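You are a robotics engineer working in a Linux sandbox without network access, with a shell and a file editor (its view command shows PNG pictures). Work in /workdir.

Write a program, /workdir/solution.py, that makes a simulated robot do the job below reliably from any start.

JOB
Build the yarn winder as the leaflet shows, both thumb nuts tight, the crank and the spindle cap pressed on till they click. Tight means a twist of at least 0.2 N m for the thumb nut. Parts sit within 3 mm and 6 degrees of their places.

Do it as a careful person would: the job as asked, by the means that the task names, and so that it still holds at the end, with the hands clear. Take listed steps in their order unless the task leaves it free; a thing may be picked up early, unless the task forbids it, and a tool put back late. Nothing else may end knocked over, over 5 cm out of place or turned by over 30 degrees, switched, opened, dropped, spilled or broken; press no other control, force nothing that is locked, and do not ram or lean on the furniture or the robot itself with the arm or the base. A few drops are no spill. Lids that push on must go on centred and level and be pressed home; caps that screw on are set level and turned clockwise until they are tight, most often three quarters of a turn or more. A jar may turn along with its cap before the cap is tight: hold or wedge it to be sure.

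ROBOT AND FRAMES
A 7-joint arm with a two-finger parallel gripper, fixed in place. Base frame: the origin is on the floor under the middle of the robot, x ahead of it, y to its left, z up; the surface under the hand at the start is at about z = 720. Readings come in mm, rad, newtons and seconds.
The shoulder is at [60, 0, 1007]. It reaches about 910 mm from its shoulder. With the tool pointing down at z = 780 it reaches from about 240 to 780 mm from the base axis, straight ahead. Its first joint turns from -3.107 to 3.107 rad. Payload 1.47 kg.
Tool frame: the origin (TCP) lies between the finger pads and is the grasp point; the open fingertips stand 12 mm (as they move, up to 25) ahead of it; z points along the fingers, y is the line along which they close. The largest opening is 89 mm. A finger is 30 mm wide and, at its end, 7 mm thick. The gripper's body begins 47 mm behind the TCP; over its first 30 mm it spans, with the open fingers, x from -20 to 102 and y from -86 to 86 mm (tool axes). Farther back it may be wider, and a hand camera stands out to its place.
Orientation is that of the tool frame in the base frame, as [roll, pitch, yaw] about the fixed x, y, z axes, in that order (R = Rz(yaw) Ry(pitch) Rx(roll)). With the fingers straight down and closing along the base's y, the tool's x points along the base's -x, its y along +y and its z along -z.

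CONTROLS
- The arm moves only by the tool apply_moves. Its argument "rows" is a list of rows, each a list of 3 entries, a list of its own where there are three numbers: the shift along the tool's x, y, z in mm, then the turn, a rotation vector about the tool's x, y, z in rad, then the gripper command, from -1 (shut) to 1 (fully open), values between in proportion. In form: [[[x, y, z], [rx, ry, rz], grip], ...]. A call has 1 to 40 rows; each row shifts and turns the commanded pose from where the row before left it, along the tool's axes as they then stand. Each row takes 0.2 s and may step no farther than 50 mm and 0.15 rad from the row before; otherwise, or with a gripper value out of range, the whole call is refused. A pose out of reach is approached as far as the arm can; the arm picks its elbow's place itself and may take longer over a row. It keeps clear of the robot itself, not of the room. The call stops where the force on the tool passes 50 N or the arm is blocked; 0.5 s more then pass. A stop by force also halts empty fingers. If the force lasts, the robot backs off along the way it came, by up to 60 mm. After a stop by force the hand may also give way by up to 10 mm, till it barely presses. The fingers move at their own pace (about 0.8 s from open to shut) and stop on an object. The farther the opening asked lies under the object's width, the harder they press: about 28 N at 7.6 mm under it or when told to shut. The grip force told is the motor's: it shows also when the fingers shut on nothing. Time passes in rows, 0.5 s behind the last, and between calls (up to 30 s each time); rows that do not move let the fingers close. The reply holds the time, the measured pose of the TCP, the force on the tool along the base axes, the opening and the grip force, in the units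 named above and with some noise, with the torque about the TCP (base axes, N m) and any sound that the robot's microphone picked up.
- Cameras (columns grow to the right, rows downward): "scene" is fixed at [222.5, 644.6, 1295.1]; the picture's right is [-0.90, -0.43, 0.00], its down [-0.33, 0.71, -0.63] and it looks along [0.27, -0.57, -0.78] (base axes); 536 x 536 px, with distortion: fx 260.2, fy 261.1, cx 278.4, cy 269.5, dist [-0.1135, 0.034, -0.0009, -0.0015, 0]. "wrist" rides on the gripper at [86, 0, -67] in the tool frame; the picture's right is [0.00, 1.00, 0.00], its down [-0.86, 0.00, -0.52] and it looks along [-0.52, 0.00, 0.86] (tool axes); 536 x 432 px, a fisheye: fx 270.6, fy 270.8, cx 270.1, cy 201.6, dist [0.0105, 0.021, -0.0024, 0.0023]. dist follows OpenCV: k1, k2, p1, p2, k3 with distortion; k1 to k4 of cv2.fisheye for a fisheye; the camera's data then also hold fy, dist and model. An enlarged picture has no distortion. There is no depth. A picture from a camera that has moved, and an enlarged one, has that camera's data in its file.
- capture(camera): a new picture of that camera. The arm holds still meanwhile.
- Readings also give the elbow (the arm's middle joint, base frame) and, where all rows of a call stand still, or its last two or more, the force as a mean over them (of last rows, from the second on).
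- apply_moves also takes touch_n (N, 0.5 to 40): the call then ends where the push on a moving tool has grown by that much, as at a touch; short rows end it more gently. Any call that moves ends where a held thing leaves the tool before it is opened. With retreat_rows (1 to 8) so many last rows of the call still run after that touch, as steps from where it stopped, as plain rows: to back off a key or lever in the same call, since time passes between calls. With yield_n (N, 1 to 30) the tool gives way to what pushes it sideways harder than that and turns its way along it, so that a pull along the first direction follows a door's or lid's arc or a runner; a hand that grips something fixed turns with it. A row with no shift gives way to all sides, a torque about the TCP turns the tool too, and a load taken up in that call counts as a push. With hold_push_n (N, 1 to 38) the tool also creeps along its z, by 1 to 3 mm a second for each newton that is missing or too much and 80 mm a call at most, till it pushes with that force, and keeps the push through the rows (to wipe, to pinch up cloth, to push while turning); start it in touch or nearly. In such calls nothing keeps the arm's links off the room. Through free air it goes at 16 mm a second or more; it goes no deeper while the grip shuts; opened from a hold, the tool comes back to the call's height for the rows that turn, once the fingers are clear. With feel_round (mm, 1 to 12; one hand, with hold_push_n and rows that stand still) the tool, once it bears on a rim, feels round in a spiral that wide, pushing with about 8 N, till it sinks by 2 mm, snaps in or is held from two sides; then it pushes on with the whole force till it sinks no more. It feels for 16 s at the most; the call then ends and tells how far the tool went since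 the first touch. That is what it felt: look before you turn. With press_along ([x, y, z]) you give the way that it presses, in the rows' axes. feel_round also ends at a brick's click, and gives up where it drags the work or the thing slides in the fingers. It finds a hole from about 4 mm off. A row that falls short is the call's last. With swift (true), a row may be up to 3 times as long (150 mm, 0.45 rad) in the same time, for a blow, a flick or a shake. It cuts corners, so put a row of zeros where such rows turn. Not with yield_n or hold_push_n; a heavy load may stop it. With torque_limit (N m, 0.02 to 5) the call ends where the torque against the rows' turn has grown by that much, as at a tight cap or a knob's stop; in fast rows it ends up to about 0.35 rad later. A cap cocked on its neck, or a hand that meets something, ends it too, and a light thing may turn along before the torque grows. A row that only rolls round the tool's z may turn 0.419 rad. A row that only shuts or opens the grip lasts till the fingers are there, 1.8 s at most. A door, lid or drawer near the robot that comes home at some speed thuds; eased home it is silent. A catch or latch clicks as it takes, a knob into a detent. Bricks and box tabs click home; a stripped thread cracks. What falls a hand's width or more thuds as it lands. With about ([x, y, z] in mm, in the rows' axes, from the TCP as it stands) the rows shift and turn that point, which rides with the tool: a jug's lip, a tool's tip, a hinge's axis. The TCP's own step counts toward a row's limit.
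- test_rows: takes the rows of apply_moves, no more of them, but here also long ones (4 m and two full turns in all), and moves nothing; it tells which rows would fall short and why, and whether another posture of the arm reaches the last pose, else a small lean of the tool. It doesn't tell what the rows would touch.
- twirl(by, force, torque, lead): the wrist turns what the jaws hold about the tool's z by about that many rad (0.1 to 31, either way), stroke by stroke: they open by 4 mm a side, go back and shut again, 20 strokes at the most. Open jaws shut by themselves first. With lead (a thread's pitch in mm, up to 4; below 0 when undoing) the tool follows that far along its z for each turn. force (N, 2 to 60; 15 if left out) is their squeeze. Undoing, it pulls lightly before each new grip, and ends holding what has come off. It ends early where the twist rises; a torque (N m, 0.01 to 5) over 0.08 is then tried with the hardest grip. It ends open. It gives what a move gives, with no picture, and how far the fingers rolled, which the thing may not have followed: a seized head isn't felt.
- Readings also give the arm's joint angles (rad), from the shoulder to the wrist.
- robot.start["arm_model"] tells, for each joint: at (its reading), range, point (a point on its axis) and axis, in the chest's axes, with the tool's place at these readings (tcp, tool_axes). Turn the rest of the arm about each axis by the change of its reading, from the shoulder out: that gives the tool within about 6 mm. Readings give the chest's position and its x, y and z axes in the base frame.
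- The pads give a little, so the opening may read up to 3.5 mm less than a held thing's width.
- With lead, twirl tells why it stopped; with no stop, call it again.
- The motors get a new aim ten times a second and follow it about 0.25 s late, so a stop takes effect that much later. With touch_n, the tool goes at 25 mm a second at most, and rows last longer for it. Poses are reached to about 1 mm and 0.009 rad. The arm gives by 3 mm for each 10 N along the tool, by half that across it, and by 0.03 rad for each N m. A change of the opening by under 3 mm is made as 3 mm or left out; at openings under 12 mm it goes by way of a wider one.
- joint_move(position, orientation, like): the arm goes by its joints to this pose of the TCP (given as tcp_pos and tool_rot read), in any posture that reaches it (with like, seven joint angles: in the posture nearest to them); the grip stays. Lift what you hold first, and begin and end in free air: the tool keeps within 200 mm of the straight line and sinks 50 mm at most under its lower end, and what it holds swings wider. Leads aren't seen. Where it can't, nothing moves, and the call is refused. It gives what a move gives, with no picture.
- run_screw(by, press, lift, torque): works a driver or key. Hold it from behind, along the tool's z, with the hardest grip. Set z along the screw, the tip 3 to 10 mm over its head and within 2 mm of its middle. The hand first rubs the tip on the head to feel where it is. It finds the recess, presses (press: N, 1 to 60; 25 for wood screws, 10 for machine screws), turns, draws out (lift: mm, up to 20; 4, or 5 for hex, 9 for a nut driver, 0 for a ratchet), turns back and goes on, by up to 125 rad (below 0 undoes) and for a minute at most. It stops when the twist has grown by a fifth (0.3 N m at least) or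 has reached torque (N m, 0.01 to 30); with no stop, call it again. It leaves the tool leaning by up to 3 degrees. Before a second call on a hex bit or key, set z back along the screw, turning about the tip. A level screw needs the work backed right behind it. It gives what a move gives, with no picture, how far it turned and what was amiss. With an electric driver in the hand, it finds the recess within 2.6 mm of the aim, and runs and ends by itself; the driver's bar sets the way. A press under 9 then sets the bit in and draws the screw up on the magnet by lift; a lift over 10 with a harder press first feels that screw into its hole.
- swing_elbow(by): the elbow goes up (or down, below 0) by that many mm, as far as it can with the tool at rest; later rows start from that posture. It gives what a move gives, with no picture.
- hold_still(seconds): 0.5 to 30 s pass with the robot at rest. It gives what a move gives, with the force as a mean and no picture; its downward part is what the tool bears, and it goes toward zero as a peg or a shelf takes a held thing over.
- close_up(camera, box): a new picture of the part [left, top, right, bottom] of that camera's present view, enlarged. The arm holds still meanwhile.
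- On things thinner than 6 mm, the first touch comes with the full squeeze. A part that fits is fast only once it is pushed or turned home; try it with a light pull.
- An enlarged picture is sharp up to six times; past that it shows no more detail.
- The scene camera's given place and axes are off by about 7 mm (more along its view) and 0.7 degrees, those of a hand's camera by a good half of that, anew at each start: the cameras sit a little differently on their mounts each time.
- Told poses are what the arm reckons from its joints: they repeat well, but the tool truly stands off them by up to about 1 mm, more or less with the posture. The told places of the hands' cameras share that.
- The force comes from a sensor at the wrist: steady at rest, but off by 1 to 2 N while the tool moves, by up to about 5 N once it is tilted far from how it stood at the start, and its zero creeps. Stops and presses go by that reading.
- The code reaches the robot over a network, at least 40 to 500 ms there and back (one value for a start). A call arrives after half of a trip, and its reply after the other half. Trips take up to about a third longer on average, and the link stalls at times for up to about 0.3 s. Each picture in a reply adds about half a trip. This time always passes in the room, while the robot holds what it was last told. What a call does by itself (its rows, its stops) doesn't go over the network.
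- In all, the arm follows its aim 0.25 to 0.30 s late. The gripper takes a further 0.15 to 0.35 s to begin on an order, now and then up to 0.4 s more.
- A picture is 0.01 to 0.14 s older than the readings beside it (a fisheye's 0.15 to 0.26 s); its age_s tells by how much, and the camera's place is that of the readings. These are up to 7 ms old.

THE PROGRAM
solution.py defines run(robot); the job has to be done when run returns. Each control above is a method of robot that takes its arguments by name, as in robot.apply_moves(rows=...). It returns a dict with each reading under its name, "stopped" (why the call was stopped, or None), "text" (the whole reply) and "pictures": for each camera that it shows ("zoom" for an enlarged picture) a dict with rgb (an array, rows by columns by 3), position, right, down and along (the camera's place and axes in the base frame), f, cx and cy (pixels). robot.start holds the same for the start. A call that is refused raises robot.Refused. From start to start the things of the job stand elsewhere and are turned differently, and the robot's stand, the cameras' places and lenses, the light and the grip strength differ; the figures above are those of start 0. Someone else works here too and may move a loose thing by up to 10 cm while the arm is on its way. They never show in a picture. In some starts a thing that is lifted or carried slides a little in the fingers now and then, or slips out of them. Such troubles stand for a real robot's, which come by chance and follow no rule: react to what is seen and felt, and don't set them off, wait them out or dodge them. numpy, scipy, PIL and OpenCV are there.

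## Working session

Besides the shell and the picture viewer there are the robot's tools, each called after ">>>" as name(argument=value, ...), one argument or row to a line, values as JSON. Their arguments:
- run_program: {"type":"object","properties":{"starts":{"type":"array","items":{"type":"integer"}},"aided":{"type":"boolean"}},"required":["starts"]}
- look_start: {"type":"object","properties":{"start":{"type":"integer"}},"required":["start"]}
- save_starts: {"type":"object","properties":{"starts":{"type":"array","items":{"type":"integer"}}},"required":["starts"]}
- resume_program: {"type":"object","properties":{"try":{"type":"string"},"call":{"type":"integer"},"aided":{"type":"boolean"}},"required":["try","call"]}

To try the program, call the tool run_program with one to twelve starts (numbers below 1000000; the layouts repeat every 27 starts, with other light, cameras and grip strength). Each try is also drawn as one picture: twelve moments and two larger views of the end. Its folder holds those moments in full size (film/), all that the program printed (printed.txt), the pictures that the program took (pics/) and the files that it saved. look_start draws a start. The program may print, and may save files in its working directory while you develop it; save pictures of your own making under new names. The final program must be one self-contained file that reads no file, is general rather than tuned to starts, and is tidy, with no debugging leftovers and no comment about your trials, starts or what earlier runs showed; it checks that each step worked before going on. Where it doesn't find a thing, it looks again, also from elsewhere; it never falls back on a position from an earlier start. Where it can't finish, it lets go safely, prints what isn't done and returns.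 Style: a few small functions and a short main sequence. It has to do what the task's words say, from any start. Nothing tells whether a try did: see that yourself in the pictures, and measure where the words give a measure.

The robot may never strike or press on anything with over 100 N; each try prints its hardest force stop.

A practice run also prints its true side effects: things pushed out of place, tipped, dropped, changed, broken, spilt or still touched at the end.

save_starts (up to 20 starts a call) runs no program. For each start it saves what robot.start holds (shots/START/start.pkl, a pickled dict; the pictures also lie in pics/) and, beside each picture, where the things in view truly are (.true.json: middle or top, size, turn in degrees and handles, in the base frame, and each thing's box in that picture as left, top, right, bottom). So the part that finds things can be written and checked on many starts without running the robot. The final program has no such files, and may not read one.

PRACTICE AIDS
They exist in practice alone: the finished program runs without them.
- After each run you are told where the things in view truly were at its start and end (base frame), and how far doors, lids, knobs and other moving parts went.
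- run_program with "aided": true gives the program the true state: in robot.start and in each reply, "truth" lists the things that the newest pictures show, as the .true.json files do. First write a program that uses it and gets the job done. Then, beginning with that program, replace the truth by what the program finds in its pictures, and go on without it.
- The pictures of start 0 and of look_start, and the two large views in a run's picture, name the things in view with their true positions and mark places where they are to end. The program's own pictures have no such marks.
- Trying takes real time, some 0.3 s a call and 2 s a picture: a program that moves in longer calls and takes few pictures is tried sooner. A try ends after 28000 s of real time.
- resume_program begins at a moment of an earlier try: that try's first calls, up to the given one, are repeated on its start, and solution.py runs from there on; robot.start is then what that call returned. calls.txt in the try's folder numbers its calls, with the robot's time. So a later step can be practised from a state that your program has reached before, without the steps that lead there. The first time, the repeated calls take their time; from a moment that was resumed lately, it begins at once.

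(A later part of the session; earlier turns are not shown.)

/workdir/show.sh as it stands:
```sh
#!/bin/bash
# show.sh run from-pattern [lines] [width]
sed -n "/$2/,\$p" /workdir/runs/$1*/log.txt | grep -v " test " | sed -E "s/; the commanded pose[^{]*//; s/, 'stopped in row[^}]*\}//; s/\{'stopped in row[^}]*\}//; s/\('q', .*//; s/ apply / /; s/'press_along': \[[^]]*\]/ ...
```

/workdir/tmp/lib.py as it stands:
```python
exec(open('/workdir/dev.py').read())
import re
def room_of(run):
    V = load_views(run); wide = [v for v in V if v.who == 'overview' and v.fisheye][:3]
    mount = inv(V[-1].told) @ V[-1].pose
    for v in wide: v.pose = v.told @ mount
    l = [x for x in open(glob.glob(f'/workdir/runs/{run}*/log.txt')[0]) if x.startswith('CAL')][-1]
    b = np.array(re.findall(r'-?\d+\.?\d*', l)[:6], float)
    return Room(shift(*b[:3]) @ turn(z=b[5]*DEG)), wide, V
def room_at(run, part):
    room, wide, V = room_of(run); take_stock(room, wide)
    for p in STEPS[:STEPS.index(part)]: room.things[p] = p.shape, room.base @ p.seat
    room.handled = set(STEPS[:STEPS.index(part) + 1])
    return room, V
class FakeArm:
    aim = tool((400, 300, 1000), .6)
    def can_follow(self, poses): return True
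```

```bash
cd /workdir && python3 brief.py 026
```

```text
026_start10 |red c3 |red c3 g0 =-0.3 |blue c4 g-0 =0.0 |spindle c2 g1 =-0.3 |bridge c8 g17 g0 =0.4 |left c7 l10/10 g6 =5.8 P.31 =-0.2 |right c6 g7 =5.7 P.02 P.34 =-0.3 |crank:- |crank c30 l-2/-2 g-1 |crank:- |crank c26 l62/-30 g-0 |crank c4 g11 g11 g11 FR SNAP =-0.1 |platter c14 l40/40 g-1 =-1.0 |cone c4 l10/10 g-0 =-0.6 |cap c4 g2 SNAP =0.1 |tall c3 g-0 =-0.5 |short c3 g1 =-0.6 
026_start14 |red c3 g1 =0.1 |blue c4 g0 =0.1 |spindle c4 l10/10 g-0 =-0.7 |bridge c8 g0 =0.4 |left c6 g6 =5.0 P.01 P.32 =-0.3 |right c6 g6 =6.0 P.33 =-0.0 |crank:- |crank c27 l2/2 g-1 |crank:- |crank c26 l52/-40 g0 |crank c4 SLIP UT ID.75@0 |crank c4 g2 SNAP =-0.6 |platter c15 l40/40 g-1 =-1.2 |cone c10 l40/40 SLIP UT ID.66@97 |cone:- |cone c12 l17/17 g0 |cone c16 l-27/70 g0 =-0.6 |cap c4 g1 SNAP =0.7 |tall c3 l10/10 g-1 =-0.1 |short c4 g1 =-0.5 =0.4 
026_start17 |red c3 g1 =0.3 |blue c4 g1 =0.3 |spindle c3 l10/10 g0 =0.1 |bridge c7 g-0 =-0.5 |left c4 g7 =6.0 P.20 P.35 =-0.0 |right c6 g7 =6.3 P.37 =-0.0 |crank:- |crank c32 l8/8 g0 |crank:- |crank c26 l62/-30 g-0 |crank c4 g10 g1 SNAP =0.8 |platter c15 l40/40 g-1 =-0.9 |cone c8 l30/30 SLIP UT ID.58@98 |cone:- |cone c10 l-2/-3 g1 |cone c16 l-37/60 g1 =-0.1 |cap c8 l10/10 g2 SNAP =0.9 |tall c2 g-0 =0.1 |short c4 l10/10 g15 g0 =0.2 =0.4 
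026_start23 |red c4 l10/10 g-0 =-0.1 |blue c4 g1 =-0.0 |spindle c4 l10/10 g0 =-0.3 |bridge c8 g0 =0.7 |left c6 l10/10 g6 =6.2 P.02 P.30 =0.1 |right c7 g6 =6.3 P.02 P.24 P.37 =0.4 |crank:- |crank c24 l-4/-4 g-1 |crank:- |crank c27 l49/-40 g0 |crank c4 UT ID.71@0 |crank c4 SLIP UT ID.65@0 |crank c4 g11 g2 =1.9 SNAP PH =-0.1 |platter c16 l40/40 g-2 =-1.6 |cone c2 g-0 =-0.2 |cap c4 g2 SNAP =0.3 |tall c3 g-0 =0.4 |short c3 s4 g15 g1 =-0.1 
026_start24 |red c2 g0 =0.7 |blue c4 g0 =-0.1 |spindle c2 g1 =-0.6 |bridge c8 UT ID.72@0 |bridge c8 SLIP UT ID.68@3 |bridge c16 l-2/-0 g31 g1 =-0.0 |left c4 g6 =6.4 P.34 =-0.7 |right c6 g7 =5.6 P.18 P.23 P.25 P.21 P.21 =0.4 P.28 =0.0 |crank:- |crank c25 l5/5 g-1 |crank:- |crank c27 l52/-40 g-0 |crank c4 g1 =1.8 SNAP PH =-0.7 |platter c15 l40/40 g-1 =-1.3 |cone c3 l10/10 g-0 =-0.4 |cap c4 g2 SNAP =0.7 |tall c3 g0 =0.2 |short c2 g1 =-0.9 
026_start25 |red c2 g0 =0.1 |blue c4 g0 =0.2 |spindle c3 l10/10 g0 =-1.0 |bridge c8 g0 =0.1 |left c4 g11 g11 g8 FR =6.4 P.06 P.22 P.26 P.34 =-0.1 |right c6 |right c6 g6 =5.7 P.03 P.30 =-0.4 |crank:- |crank c25 l5/5 SLIP UT ID.71@0 |crank c11 g2 =2.1 SNAP PH =0.1 |platter c16 l40/40 g-0 =-1.2 |cone c2 g0 =-0.6 |cap c4 g2 SNAP =0.5 |tall c2 g-0 =-0.5 |short c2 UT ID.70@0 |short c2 g1 =-0.2 =0.1 =-0.4 
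026_start26 |red c2 g1 =-0.7 |blue c5 l10/10 g1 =-0.7 |spindle c11 l40/40 g0 =-0.5 |bridge c6 g0 =-0.2 |left c4 g7 =5.5 P.37 =0.4 |right c6 g7 =6.5 P.03 P.05 P.05 P.29 =-0.3 |crank:- |crank c30 l8/8 g0 |crank:- |crank c26 l52/-40 g0 |crank c4 g2 SNAP =-0.3 |platter c15 l40/40 g-1 =-0.6 |cone c4 g83 g83 g-0 =-0.7 |cap c5 g3 SNAP =0.8 |tall c3 l10/10 g0 =-0.8 |short c2 g-0 =0.6 
026_start4 |red c2 g-0 =0.1 |blue c4 g-0 =0.4 |spindle c2 g1 =0.1 |bridge c8 g0 =-0.1 |left c6 |left c6 g6 =6.4 P.29 =0.1 |right c6 g11 g11 g11 FR =5.6 P.03 P.03 P.00 P.20 =0.3 P.30 =0.4 |crank:- |crank c24 l4/4 g-0 |crank:- |crank c26 l62/-30 g-0 |crank c4 g11 g11 g11 FR SNAP =0.6 |platter c15 l40/40 s4 g-3 =-1.1 |cone c6 l30/30 g1 =-0.2 |cap c4 g2 SNAP =0.5 |tall c3 l10/10 g-0 =0.1 |short c4 g14 g14 g-0 =-0.4 
```

```bash
cd /workdir && ./show.sh 026_start4 "PLAN right" 400 150 | grep -E "screw_down|PEAK|SWEEP|^AT|peak_tw" | grep -v set_fingers | sed -E 's/_follow2<//; s/F \[[^]]*\]//' | cut -c1-140 | head -70
```

```text
AT right thumb nut 5.6 [109.96  -0.1   51.61] tilt 0
SWEEP 22 (596.9 280.2 798.3 h16.2 l-15.0) (589.6 272.7 798.3 h-104.1 l-15.0)
  #363 screw_down 1  t763 (644.6 275.6 942.8 h-2.1 l0.0)  w 36.0   
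  #370 screw_down 22 {'torque_limit': 0.17} t781 (588.8 272.6 798.0 h-103.9 l-15.3)  w 25.2   
  #374 screw_down 22 {'torque_limit': 0.17} t795 (588.6 271.6 798.4 h-103.9 l-14.9)  w 25.2   
  #378 screw_down 22 {'torque_limit': 0.17} t809 (588.2 270.7 798.0 h-104.3 l-14.5)  w 25.2   
  #382 screw_down 22 {'torque_limit': 0.17} t824 (588.3 270.3 798.5 h-103.7 l-14.7)  w 25.2   
  #386 screw_down 22 {'torque_limit': 0.17} t839 (588.0 269.1 798.4 h-103.8 l-14.7)  w 25.2   
  #390 screw_down 22 {'torque_limit': 0.17} t855 (587.9 268.6 798.4 h-104.1 l-14.5)  w 25.2   
  #394 screw_down 22 {'torque_limit': 0.17} t865 (601.7 280.6 798.5 h8.0 l-14.4)  w 25.2 stopped in row 3: the torque grew b
  #398 peak_twist<screw_down hold_ 0 {'seconds': 1} t871 (596.7 281.1 798.8 h16.5 l-14.9)  w 25.5   
  #399 peak_twist 1  t872 (596.8 280.7 798.8 h13.6 l-14.8)  w 25.5   
  #400 peak_twist 1  t873 (597.2 280.7 798.6 h10.7 l-14.8)  w 25.5   
  #401 peak_twist 1  t874 (597.2 280.4 798.6 h8.0 l-14.9)  w 25.5   
  #402 peak_twist 1  t875 (597.2 280.0 798.5 h4.9 l-15.0)  w 25.5   
  #403 peak_twist 1  t876 (597.2 279.7 798.5 h2.2 l-15.0)  w 25.5   
  #404 peak_twist 1  t878 (597.3 279.1 798.6 h-0.8 l-15.1)  w 25.5   
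  #405 peak_twist 1  t878 (597.3 278.8 798.6 h-3.6 l-15.2)  w 25.5   
  #406 peak_twist 1  t880 (597.0 278.4 798.6 h-6.3 l-15.2)  w 25.5   
PEAK 0.03
  #410 screw_down 22 {'torque_limit': 0.17} t890 (589.0 273.1 798.5 h-104.1 l-15.1)  w 25.2   
  #414 screw_down 22 {'torque_limit': 0.17} t906 (588.5 272.1 798.0 h-104.1 l-14.9)  w 25.2   
  #418 screw_down 22 {'torque_limit': 0.17} t920 (588.4 270.6 798.6 h-104.0 l-14.7)  w 25.2   
  #422 screw_down 22 {'torque_limit': 0.17} t934 (588.2 270.5 797.5 h-103.9 l-14.7)  w 25.2   
  #426 screw_down 22 {'torque_limit': 0.17} t945 (600.3 278.9 798.9 h-1.3 l-14.6)  w 25.2 stopped in row 5: the torque grew 
  #430 peak_twist<screw_down hold_ 0 {'seconds': 1} t952 (596.5 281.0 798.8 h16.2 l-14.9)  w 25.9   
  #431 peak_twist 1  t952 (596.6 280.7 798.8 h13.7 l-14.9)  w 25.9   
  #432 peak_twist 1  t954 (596.7 280.4 798.8 h10.7 l-15.0)  w 25.9   
  #433 peak_twist 1  t955 (596.7 280.1 798.7 h8.0 l-15.1)  w 25.9   
  #434 peak_twist 1  t956 (596.8 279.8 798.6 h5.0 l-15.2)  w 25.9   
  #435 peak_twist 1  t957 (596.6 279.4 798.6 h2.0 l-15.2)  w 25.9   
  #436 peak_twist 1  t958 (596.6 279.1 798.6 h-0.7 l-15.2)  w 25.9   
  #437 peak_twist 1  t959 (596.6 278.7 798.6 h-3.6 l-15.3)  w 25.9   
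  #438 peak_twist 1  t960 (596.6 278.5 798.6 h-6.4 l-15.2)  w 25.9   
PEAK 0.03
  #442 screw_down 22 {'torque_limit': 0.17} t970 (588.8 272.8 797.9 h-103.9 l-15.3)  w 25.9   
  #446 screw_down 22 {'torque_limit': 0.17} t983 (588.9 273.0 798.3 h-104.3 l-15.1)  w 25.5   
  #450 screw_down 22 {'torque_limit': 0.17} t997 (588.8 272.0 798.0 h-103.9 l-14.8)  w 25.2   
  #454 screw_down 22 {'torque_limit': 0.17} t1011 (588.7 271.7 798.3 h-104.3 l-14.9)  w 25.2   
  #458 screw_down 22 {'torque_limit': 0.17} t1025 (588.2 270.7 798.0 h-103.9 l-14.8)  w 25.2   
  #462 screw_down 22 {'torque_limit': 0.17} t1040 (588.2 269.9 798.4 h-104.1 l-14.9)  w 25.2   
  #466 screw_down 22 {'torque_limit': 0.17} t1050 (600.5 282.1 798.3 h15.9 l-14.4)  w 25.2 stopped in row 3: the torque gre
  #470 peak_twist<screw_down hold_ 0 {'seconds': 1} t1055 (596.6 280.9 798.3 h15.9 l-15.1)  w 25.2   
  #471 peak_twist 1  t1056 (596.7 280.7 798.3 h13.4 l-15.0)  w 25.2   
  #472 peak_twist 1  t1058 (596.6 280.3 798.3 h10.7 l-15.0)  w 25.2   
  #473 peak_twist 1  t1058 (596.7 280.0 798.3 h7.7 l-15.2)  w 25.2   
  #474 peak_twist 1  t1060 (596.8 280.0 798.1 h4.8 l-14.9)  w 25.2   
  #475 peak_twist 1  t1061 (596.9 279.7 798.1 h2.0 l-15.0)  w 25.2   
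  #476 peak_twist 1  t1062 (596.8 279.2 798.3 h-0.7 l-14.9)  w 25.2   
  #477 peak_twist 1  t1063 (596.8 278.9 798.3 h-3.9 l-15.0)  w 25.2   
  #478 peak_twist 1  t1064 (596.9 278.5 798.2 h-6.6 l-15.1)  w 25.2   
PEAK 0.00
  #482 screw_down 22 {'torque_limit': 0.17} t1074 (588.9 272.7 798.5 h-104.1 l-15.0)  w 25.5   
  #486 screw_down 22 {'torque_limit': 0.17} t1087 (588.9 271.9 797.7 h-103.6 l-14.9)  w 25.5   
  #490 screw_down 22 {'torque_limit': 0.17} t1101 (589.0 272.9 797.9 h-103.5 l-15.1)  w 25.5   
  #494 screw_down 22 {'torque_limit': 0.17} t1115 (589.2 273.3 798.3 h-103.5 l-14.6)  w 25.5   
  #498 screw_down 22 {'torque_limit': 0.17} t1129 (589.0 273.1 797.7 h-103.3 l-14.6)  w 25.5   
  #502 screw_down 22 {'torque_limit': 0.17} t1142 (589.1 272.9 798.2 h-103.4 l-14.9)  w 25.5   
  #506 screw_down 22 {'torque_limit': 0.17} t1153 (597.6 277.8 798.4 h-12.3 l-14.9)  w 25.2 stopped in row 8: the torque gre
  #510 peak_twist<screw_down hold_ 0 {'seconds': 1} t1160 (596.0 280.8 798.8 h16.4 l-14.9)  w 25.5   
  #511 peak_twist 1  t1161 (596.1 280.6 798.7 h13.7 l-15.0)  w 25.5   
  #512 peak_twist 1  t1162 (596.5 280.3 798.7 h10.8 l-15.0)  w 25.5   
  #513 peak_twist 1  t1163 (596.8 280.2 798.5 h7.8 l-15.3)  w 25.9   
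  #514 peak_twist 1  t1164 (597.2 279.9 798.5 h5.0 l-15.3)  w 25.9   
  #515 peak_twist 1  t1165 (596.8 279.7 798.6 h2.1 l-15.0)  w 25.9   
  #516 peak_twist 1  t1166 (597.1 279.3 798.6 h-1.0 l-15.0)  w 25.9   
  #517 peak_twist 1  t1167 (596.9 278.9 798.7 h-3.8 l-15.0)  w 25.5   
  #518 peak_twist 1  t1168 (597.2 278.5 798.7 h-6.9 l-15.0)  w 25.5   
  #519 peak_twist 1  t1169 (597.1 278.1 798.5 h-9.5 l-14.9)  w 25.2   
  #520 peak_twist 1  t1170 (597.0 277.8 798.4 h-12.2 l-15.0)  w 25.2   
```

```bash
cd /workdir && cat build.sh && wc -l src/*.py
```

```text
#!/bin/bash
# build.sh [final | 'python line for the dev hooks']
cd /workdir
if [ "$1" = final ]; then cat src/[a-y]_*.py > solution.py; else cat src/[a-y]_*.py z_dev.py | sed "s|^#DROPLINE|$1|" > solution.py; fi
python3 -m py_compile solution.py && python3 -m pyflakes solution.py 2>/dev/null; wc -l solution.py
  222 src/a_geom.py
   93 src/b_parts.py
  155 src/c_vision.py
  120 src/d_search.py
  175 src/e_arm.py
  143 src/f_room.py
   97 src/g_plan.py
  383 src/h_bench.py
  393 src/i_job.py
 1781 total
```

```bash
cd /workdir && cat src/a_geom.py src/b_parts.py
```

```text
"""Builds the yarn winder of the leaflet.

Lengths are in mm, angles in rad, forces in N; poses are 4 x 4 matrices.
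"""
from contextlib import suppress
from dataclasses import dataclass
from functools import lru_cache
from itertools import islice, product

import cv2
import numpy as np
from scipy.spatial.transform import Rotation

TABLE = 720.0
SHOULDER = np.array([60.0, 0.0, 1007.0])
OPEN = 88.8
DEG = np.pi / 180
inv = np.linalg.inv
norm = np.linalg.norm


class Trouble(Exception):
    """A step did not go as planned."""


# ---------------------------------------------------------------- poses

def frame(place=(0, 0, 0), axes=np.eye(3)):
    pose = np.eye(4)
    pose[:3, :3], pose[:3, 3] = axes, place
    return pose


def shift(x=0.0, y=0.0, z=0.0):
    return frame((x, y, z))


def turn(x=0.0, y=0.0, z=0.0):
    return frame(axes=Rotation.from_rotvec((x, y, z)).as_matrix())


def nudge(step):
    """The pose made of a shift and a rotation vector."""
    return frame(step[:3], Rotation.from_rotvec(step[3:6]).as_matrix())


def step_of(pose):
    return np.r_[pose[:3, 3], Rotation.from_matrix(pose[:3, :3]).as_rotvec()]


def carry(pose, points):
    return np.asarray(points) @ pose[:3, :3].T + pose[:3, 3]


def unit(vectors):
    return vectors / (norm(vectors, axis=-1, keepdims=True) + 1e-12)


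def wrap(angle, period=2 * np.pi):
    return (angle + period / 2) % period - period / 2


def bearing(place):
    return np.arctan2(place[1] - SHOULDER[1], place[0] - SHOULDER[0])


def yaw(pose):
    return np.arctan2(pose[1, 0], pose[0, 0])


def tool(place, heading, lean=0.0):
    """Fingers down, the camera toward heading; a lean swings the fingers that way."""
    return shift(*place) @ turn(z=heading) @ turn(y=-lean) @ turn(x=np.pi)


def heading_of(pose):
    return np.arctan2(pose[0, 1], -pose[1, 1])


def lean_of(pose):
    return np.arctan2(pose[2, 0], -pose[2, 2])


# ---------------------------------------------------------------- shapes
# edges(eye) gives points and tangents of what a camera sees as lines,
# holds(points) tells what is inside, skin(gap) samples the surface.

def spread(low, high, gap):
    return np.linspace(low, high, int(np.ceil(abs(high - low) / gap)) + 1)


def circle(radius, z, x=0.0, y=0.0, count=32):
    angle = (np.arange(count) + 0.5) * 2 * np.pi / count
    cos, sin = np.cos(angle), np.sin(angle)
    return np.c_[x + radius * cos, y + radius * sin, z + 0 * cos], np.c_[-sin, cos, 0 * cos]


def stroke(start, end, count):
    start, end = np.array(start, float), np.array(end, float)
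    share = (np.arange(count)[:, None] + 0.75) / (count + 0.5)
    return start + (end - start) * share, np.tile(unit(end - start), (count, 1))


def joined(lines):
    return tuple(np.vstack(column) for column in zip(*lines))


class Mark:
    """Lines on a surface."""
    colour = None

    def __init__(self, *lines):
        self.points, self.tangents = joined(lines)

    def edges(self, eye):
        return self.points, self.tangents

    def holds(self, points, depth=0.12):
        return np.zeros(points.shape[:-1], bool)

    def skin(self, gap):
        return self.points


class Wire(Mark):
    """A round wire along lines."""

    def __init__(self, radius, *lines):
        super().__init__(*lines)
        self.radius = radius

    def edges(self, eye):
        aside = self.radius * unit(np.cross(self.tangents, eye - self.points))
        return joined([(self.points + side * aside, self.tangents) for side in (-1, 1)])

    def skin(self, gap):
        ways = np.vstack([np.eye(3), -np.eye(3)])
        return (self.points[:, None] + self.radius * ways).reshape(-1, 3)


class Box:
    def __init__(self, xs, ys, zs, colour=None):
        self.low, self.high = np.sort(np.array([xs, ys, zs], float)).T
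        self.colour = colour

    def edges(self, eye):
        corners = np.array(list(product(*zip(self.low, self.high))))
        pairs = [(corners[i], corners[i | bit]) for bit in (1, 2, 4) for i in range(8) if not i & bit]
        return joined([stroke(a, b, int(np.clip(norm(b - a) / 4, 3, 30))) for a, b in pairs])

    def holds(self, points, depth=0.12):
        return np.all((points > self.low + depth) & (points < self.high - depth), -1)

    def skin(self, gap):
        axes = [spread(a, b, gap) for a, b in zip(self.low, self.high)]
        points = np.stack(np.meshgrid(*axes), -1).reshape(-1, 3)
        return points[((points == self.low) | (points == self.high)).any(1)]


class Rod:
    """A turned part along z; the profile lists (z, radius) from its foot up."""

    def __init__(self, profile, colour=None, x=0.0, y=0.0):
        self.profile, self.colour, self.x, self.y = np.array(profile, float), colour, x, y

    def edges(self, eye):
        lines = [circle(radius, z, self.x, self.y) for z, radius in self.profile]
        away = complex(eye[0] - self.x, eye[1] - self.y) + 1e-6
        for (z0, r0), (z1, r1) in zip(self.profile, self.profile[1:]):
            cos = (r0 + (r1 - r0) * (eye[2] - z0) / (z1 - z0)) / abs(away) if z1 - z0 > 2.5 else 1
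            for side in (-1, 1) if abs(cos) < 0.9 else ():
                way = np.exp(1j * (np.angle(away) + side * np.arccos(cos)))
                ends = [(self.x + r * way.real, self.y + r * way.imag, z) for z, r in ((z0, r0), (z1, r1))]
                lines.append(stroke(*ends, int(np.clip((z1 - z0) / 3, 5, 20))))
        return joined(lines)

    def holds(self, points, depth=0.12):
        radius = np.interp(points[..., 2], *self.profile.T, left=0, right=0)
        level = (points[..., 2] > self.profile[0, 0] + depth) & (points[..., 2] < self.profile[-1, 0] - depth)
        return level & (np.hypot(points[..., 0] - self.x, points[..., 1] - self.y) < radius - depth)

    def skin(self, gap):
        path = np.vstack([[self.profile[0, 0], 0], self.profile, [self.profile[-1, 0], 0]])
        rings = [ring for a, b in zip(path, path[1:]) for ring in np.linspace(a, b, int(norm(b - a) / gap) + 2)]
        return np.vstack([circle(r, z, self.x, self.y, int(6.3 * r / gap) + 4)[0] for z, r in rings])


def teeth(count):
    """The top outline of a 10 mm thick gear of module 3, with a tooth along x."""
    pitch, lines = 1.5 * count, []
    for k, side in product(range(count), (-1, 1)):
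        flank = carry(turn(z=2 * np.pi * k / count), [
            (pitch - 3.5, 2.3 * side, 10), (pitch - 0.3, 2.0 * side, 10),
            (pitch + 0.3, 1.85 * side, 10), (pitch + 2.5, 0.7 * side, 10)])
        lines += [stroke(*flank[:2], 2), stroke(*flank[2:], 2)]
    return Mark(*lines)


@lru_cache(maxsize=None)
def skin(shape, gap):
    return np.vstack([piece.skin(gap) for piece in shape])


# ---------------------------------------------------------------- the hand

def fingertip(width):
    """How far the fingertips stand ahead of the TCP at this opening."""
    return np.sqrt(55 ** 2 - (width / 2 - 8.9) ** 2) - 30


@lru_cache(maxsize=None)
def hand_shape(width, tip):
    half = width / 2
    shape = [Box((-21, 29), (-52, 52), (-75, -47)), Box((-37, 37), (-54, 54), (-181, -75)),
             Box((-57, -33), (-17, 17), (-121, -82)), Box((72, 111), (-13, 13), (-103, -65)),
             Wire(7, stroke((34, 0, -125), (85, 0, -91), 12)), Rod([(-260, 52), (-181, 52)])]
    for side in (-1, 1):
        knuckle = (0, side * (half + 43), -55 - 0.36 * max(width - 25, 0))
        shape += [Box((-16, 16), (side * half, side * (half + 7)), (tip - 11, tip)),
                  Box((-16, 16), (side * half, side * (half + 13.5)), (tip - 46, tip - 11)),
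                  Wire(9, stroke((0, side * (half + 11), tip - 44), knuckle, 10))]
    return tuple(shape)


# ---------------------------------------------------------------- the kit
# Each part stands on z = 0. The base's x runs toward the guides' rings, its y to the back.

X, Y, Z = np.eye(3)
RED_PIN, BLUE_PIN, SPINDLE_PIN, POSTS = -50.0, 16.6, 59.2, (-110.0, 110.0)
BASE = (
    Box((-135, 180), (-56, 56), (0, 22), "tan"),
    *[Rod([(22, 8), (25, 8), (25, 4), (49, 4)], x=x) for x in (RED_PIN, BLUE_PIN, SPINDLE_PIN)],
    *[Rod([(22, 7), (38, 7), (38, 2.9), (54.5, 2.9)], x=x) for x in POSTS],
    *[Rod([(22, 11.8), (22.2, 11.8)], colour, 158, y) for colour, y in (("purple", 30), ("orange", -30))],
    Mark(*[circle(4, 22.8, x, y, 16) for x in (-120, 120) for y in (-42, 42)],
         *[circle(3.7, 22.2, 158, y, 16) for y in (-30, 30)]))
BRIDGE_REST = (*[Box((x - 7, x + 7), (-26, 26), (0, 18)) for x in (-85, 85)], Box((-85, 85), (-5, 5), (0, 6)))
GUIDE_BLOCK = (Box((-55, 55), (-25, 25), (0, 24), "black"),)


@dataclass(eq=False)
class Part:
    name: str
    shape: tuple
    seat: np.ndarray            # its pose on the base
    entry: float                # how far over its seat it meets what takes it
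    grips: tuple                # (point, line of closing, width)
    spare_grips: tuple          # good for moving it about, not for fitting it
    tilts: tuple = ()           # the other ways in which it can rest, in degrees from upright
    tipping: tuple = ()         # tilts from which it falls toward upright
    turns: int = 24             # it fits in so many turns about its axis
    round: bool = True          # no picture tells its turn


def across(*levels):
    """Grips across the axis, each given as (height, width)."""
    return tuple(((0, 0, z), Y, width) for z, width in levels)


def endwise(length):
    return (((0, 0, length / 2), Z, length),)


def gear(name, colour, count, hub, pin, grips, spare_grips, tilt, *marks):
    root = 1.5 * count - 3.75
    shape = (Rod([(0, root), (10, root)], colour), Rod([(10, 9), *hub], colour), teeth(count), *marks)
    return Part(name, shape, shift(pin, 0, 25), 24, grips, spare_grips, (tilt,), (30,) * (tilt > 100), count, False)


def nut(name, post):
    shape = (Rod([(0, 8), (6, 8), (6, 13), (13, 13), (14, 12.1)], "brass"), Mark(circle(3.3, 14), circle(3.3, 0)))
    return Part(name, shape, shift(post, 0, 46), 9, across((12, 26)), across((7, 26)) + endwise(14),
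                (50, 90, 180), (70, 80))


def guide(name, colour, height, y):
    points, tangents = circle(7.75, 0, count=24)
    eye = points[:, ::-1] + (0, 0, height - 10.8), tangents[:, ::-1]
    shape = (Rod([(0, 3.5), (16, 3.5)]), Rod([(16, 8), (46, 8), (48, 6)], colour),
             Wire(1.75, stroke((0, 0, 48), (0, 0, height - 20), 24)), Wire(2.2, eye))
    sleeve = [((0, 0, 40), carry(turn(z=angle * DEG), Y), 16) for angle in (0, -20, 20, -40, 40)]
    grips = (((0, 0, height - 6), X, 5), *sleeve, *across((height - 32, 3.5)))
    spare_grips = across((22, 16), (height - 55, 3.5), (height - 10.8, 20))
    return Part(name, shape, shift(158, y, 6), 16, grips, spare_grips, (90,), (), 2, False)


RED = gear("red gear", "red", 28, [(42, 9), (43, 8), (43, 5), (54, 5), (55, 4)], RED_PIN,
           across((36, 18)), across((52, 10)), 131)
BLUE = gear("blue gear", "blue", 16, [(29, 9), (30, 8)], BLUE_PIN,
            across((28, 18)), across((5, 53)), 132, Mark(circle(4.25, 30)))
SPINDLE = gear("spindle gear", "yellow", 12, [(43.5, 9), (43.5, 5), (143.4, 5), (143.4, 3.5), (153, 3.5)], SPINDLE_PIN,
               across((112, 10), (75, 10), (36, 18)), across((135, 10), (5, 41)), 97)
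BRIDGE = Part("gear bridge", (
    Box((-125, 125), (-17, 17), (0, 8), "grey"),
    Mark(*[circle(9.6, 8, x) for x in (RED_PIN, BLUE_PIN, SPINDLE_PIN)], *[circle(3.3, 8, x, 0, 16) for x in POSTS])),
    shift(0, 0, 38), 140, (((-15, 0, 7), Y, 34),), tuple(((x, 0, 7), Y, 34) for x in (15, -40, 40)), turns=1, round=False)
NUTS = nut("left thumb nut", POSTS[0]), nut("right thumb nut", POSTS[1])
CRANK = Part("winder crank", (
    Rod([(0, 12), (14, 12)], "black"), Box((-7, 7), (-57, -10), (0, 8), "black"),
    Rod([(8, 5), (12, 8), (36, 8), (40, 5)], "brown", y=-49), Mark(circle(5.2, 14))),
    shift(RED_PIN, 0, 68), 12, (((0, 0, 13), X, 24),),
    (*endwise(14), *[((0, -49, 28), unit(Y + side * 0.07 * X), 16) for side in (-1, 1)], ((0, -49, 30), X, 16)),
    turns=1, round=False)
PLATTER = Part("cone platter", (
    Rod([(0, 40), (4.8, 40), (4.8, 24), (18.2, 24)], "tan"), Mark(circle(5.3, 18.2), circle(5.3, 0))),
    shift(SPINDLE_PIN, 0, 68.5), 109.5, across((17, 48)), across((2.5, 80)), (180,), (60, 70))
CONE = Part("winding cone", (Rod([(0, 23.5), (81, 13.5), (82, 12.5)], "brown"), Mark(circle(5.3, 82))),
            shift(SPINDLE_PIN, 0, 86.5), 91.5, across((62, 35)), across((40, 40), (15, 46)) + endwise(82), (97,))
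CAP = Part("spindle cap", (Rod([(0, 11), (14, 11)], "black"), Mark(circle(3.7, 0, count=16), circle(1, 18, count=2))),
           shift(SPINDLE_PIN, 0, 168.5), 9.5, across((12, 22)), across((3, 22)) + endwise(18), (90, 180))
GUIDES = guide("tall yarn guide", "purple", 132, 30), guide("short yarn guide", "orange", 87, -30)
STEPS = (RED, BLUE, SPINDLE, BRIDGE, *NUTS, CRANK, PLATTER, CONE, CAP, *GUIDES)
SQUAT = (RED, BLUE, *NUTS, PLATTER, CAP)
EXPOSED = (CRANK, GUIDES[0])        # a mishap with a later part may turn these
GUIDE_SOCKETS = dict(zip(GUIDES, (shift(30, 0, 8), shift(-30, 0, 8))))
```

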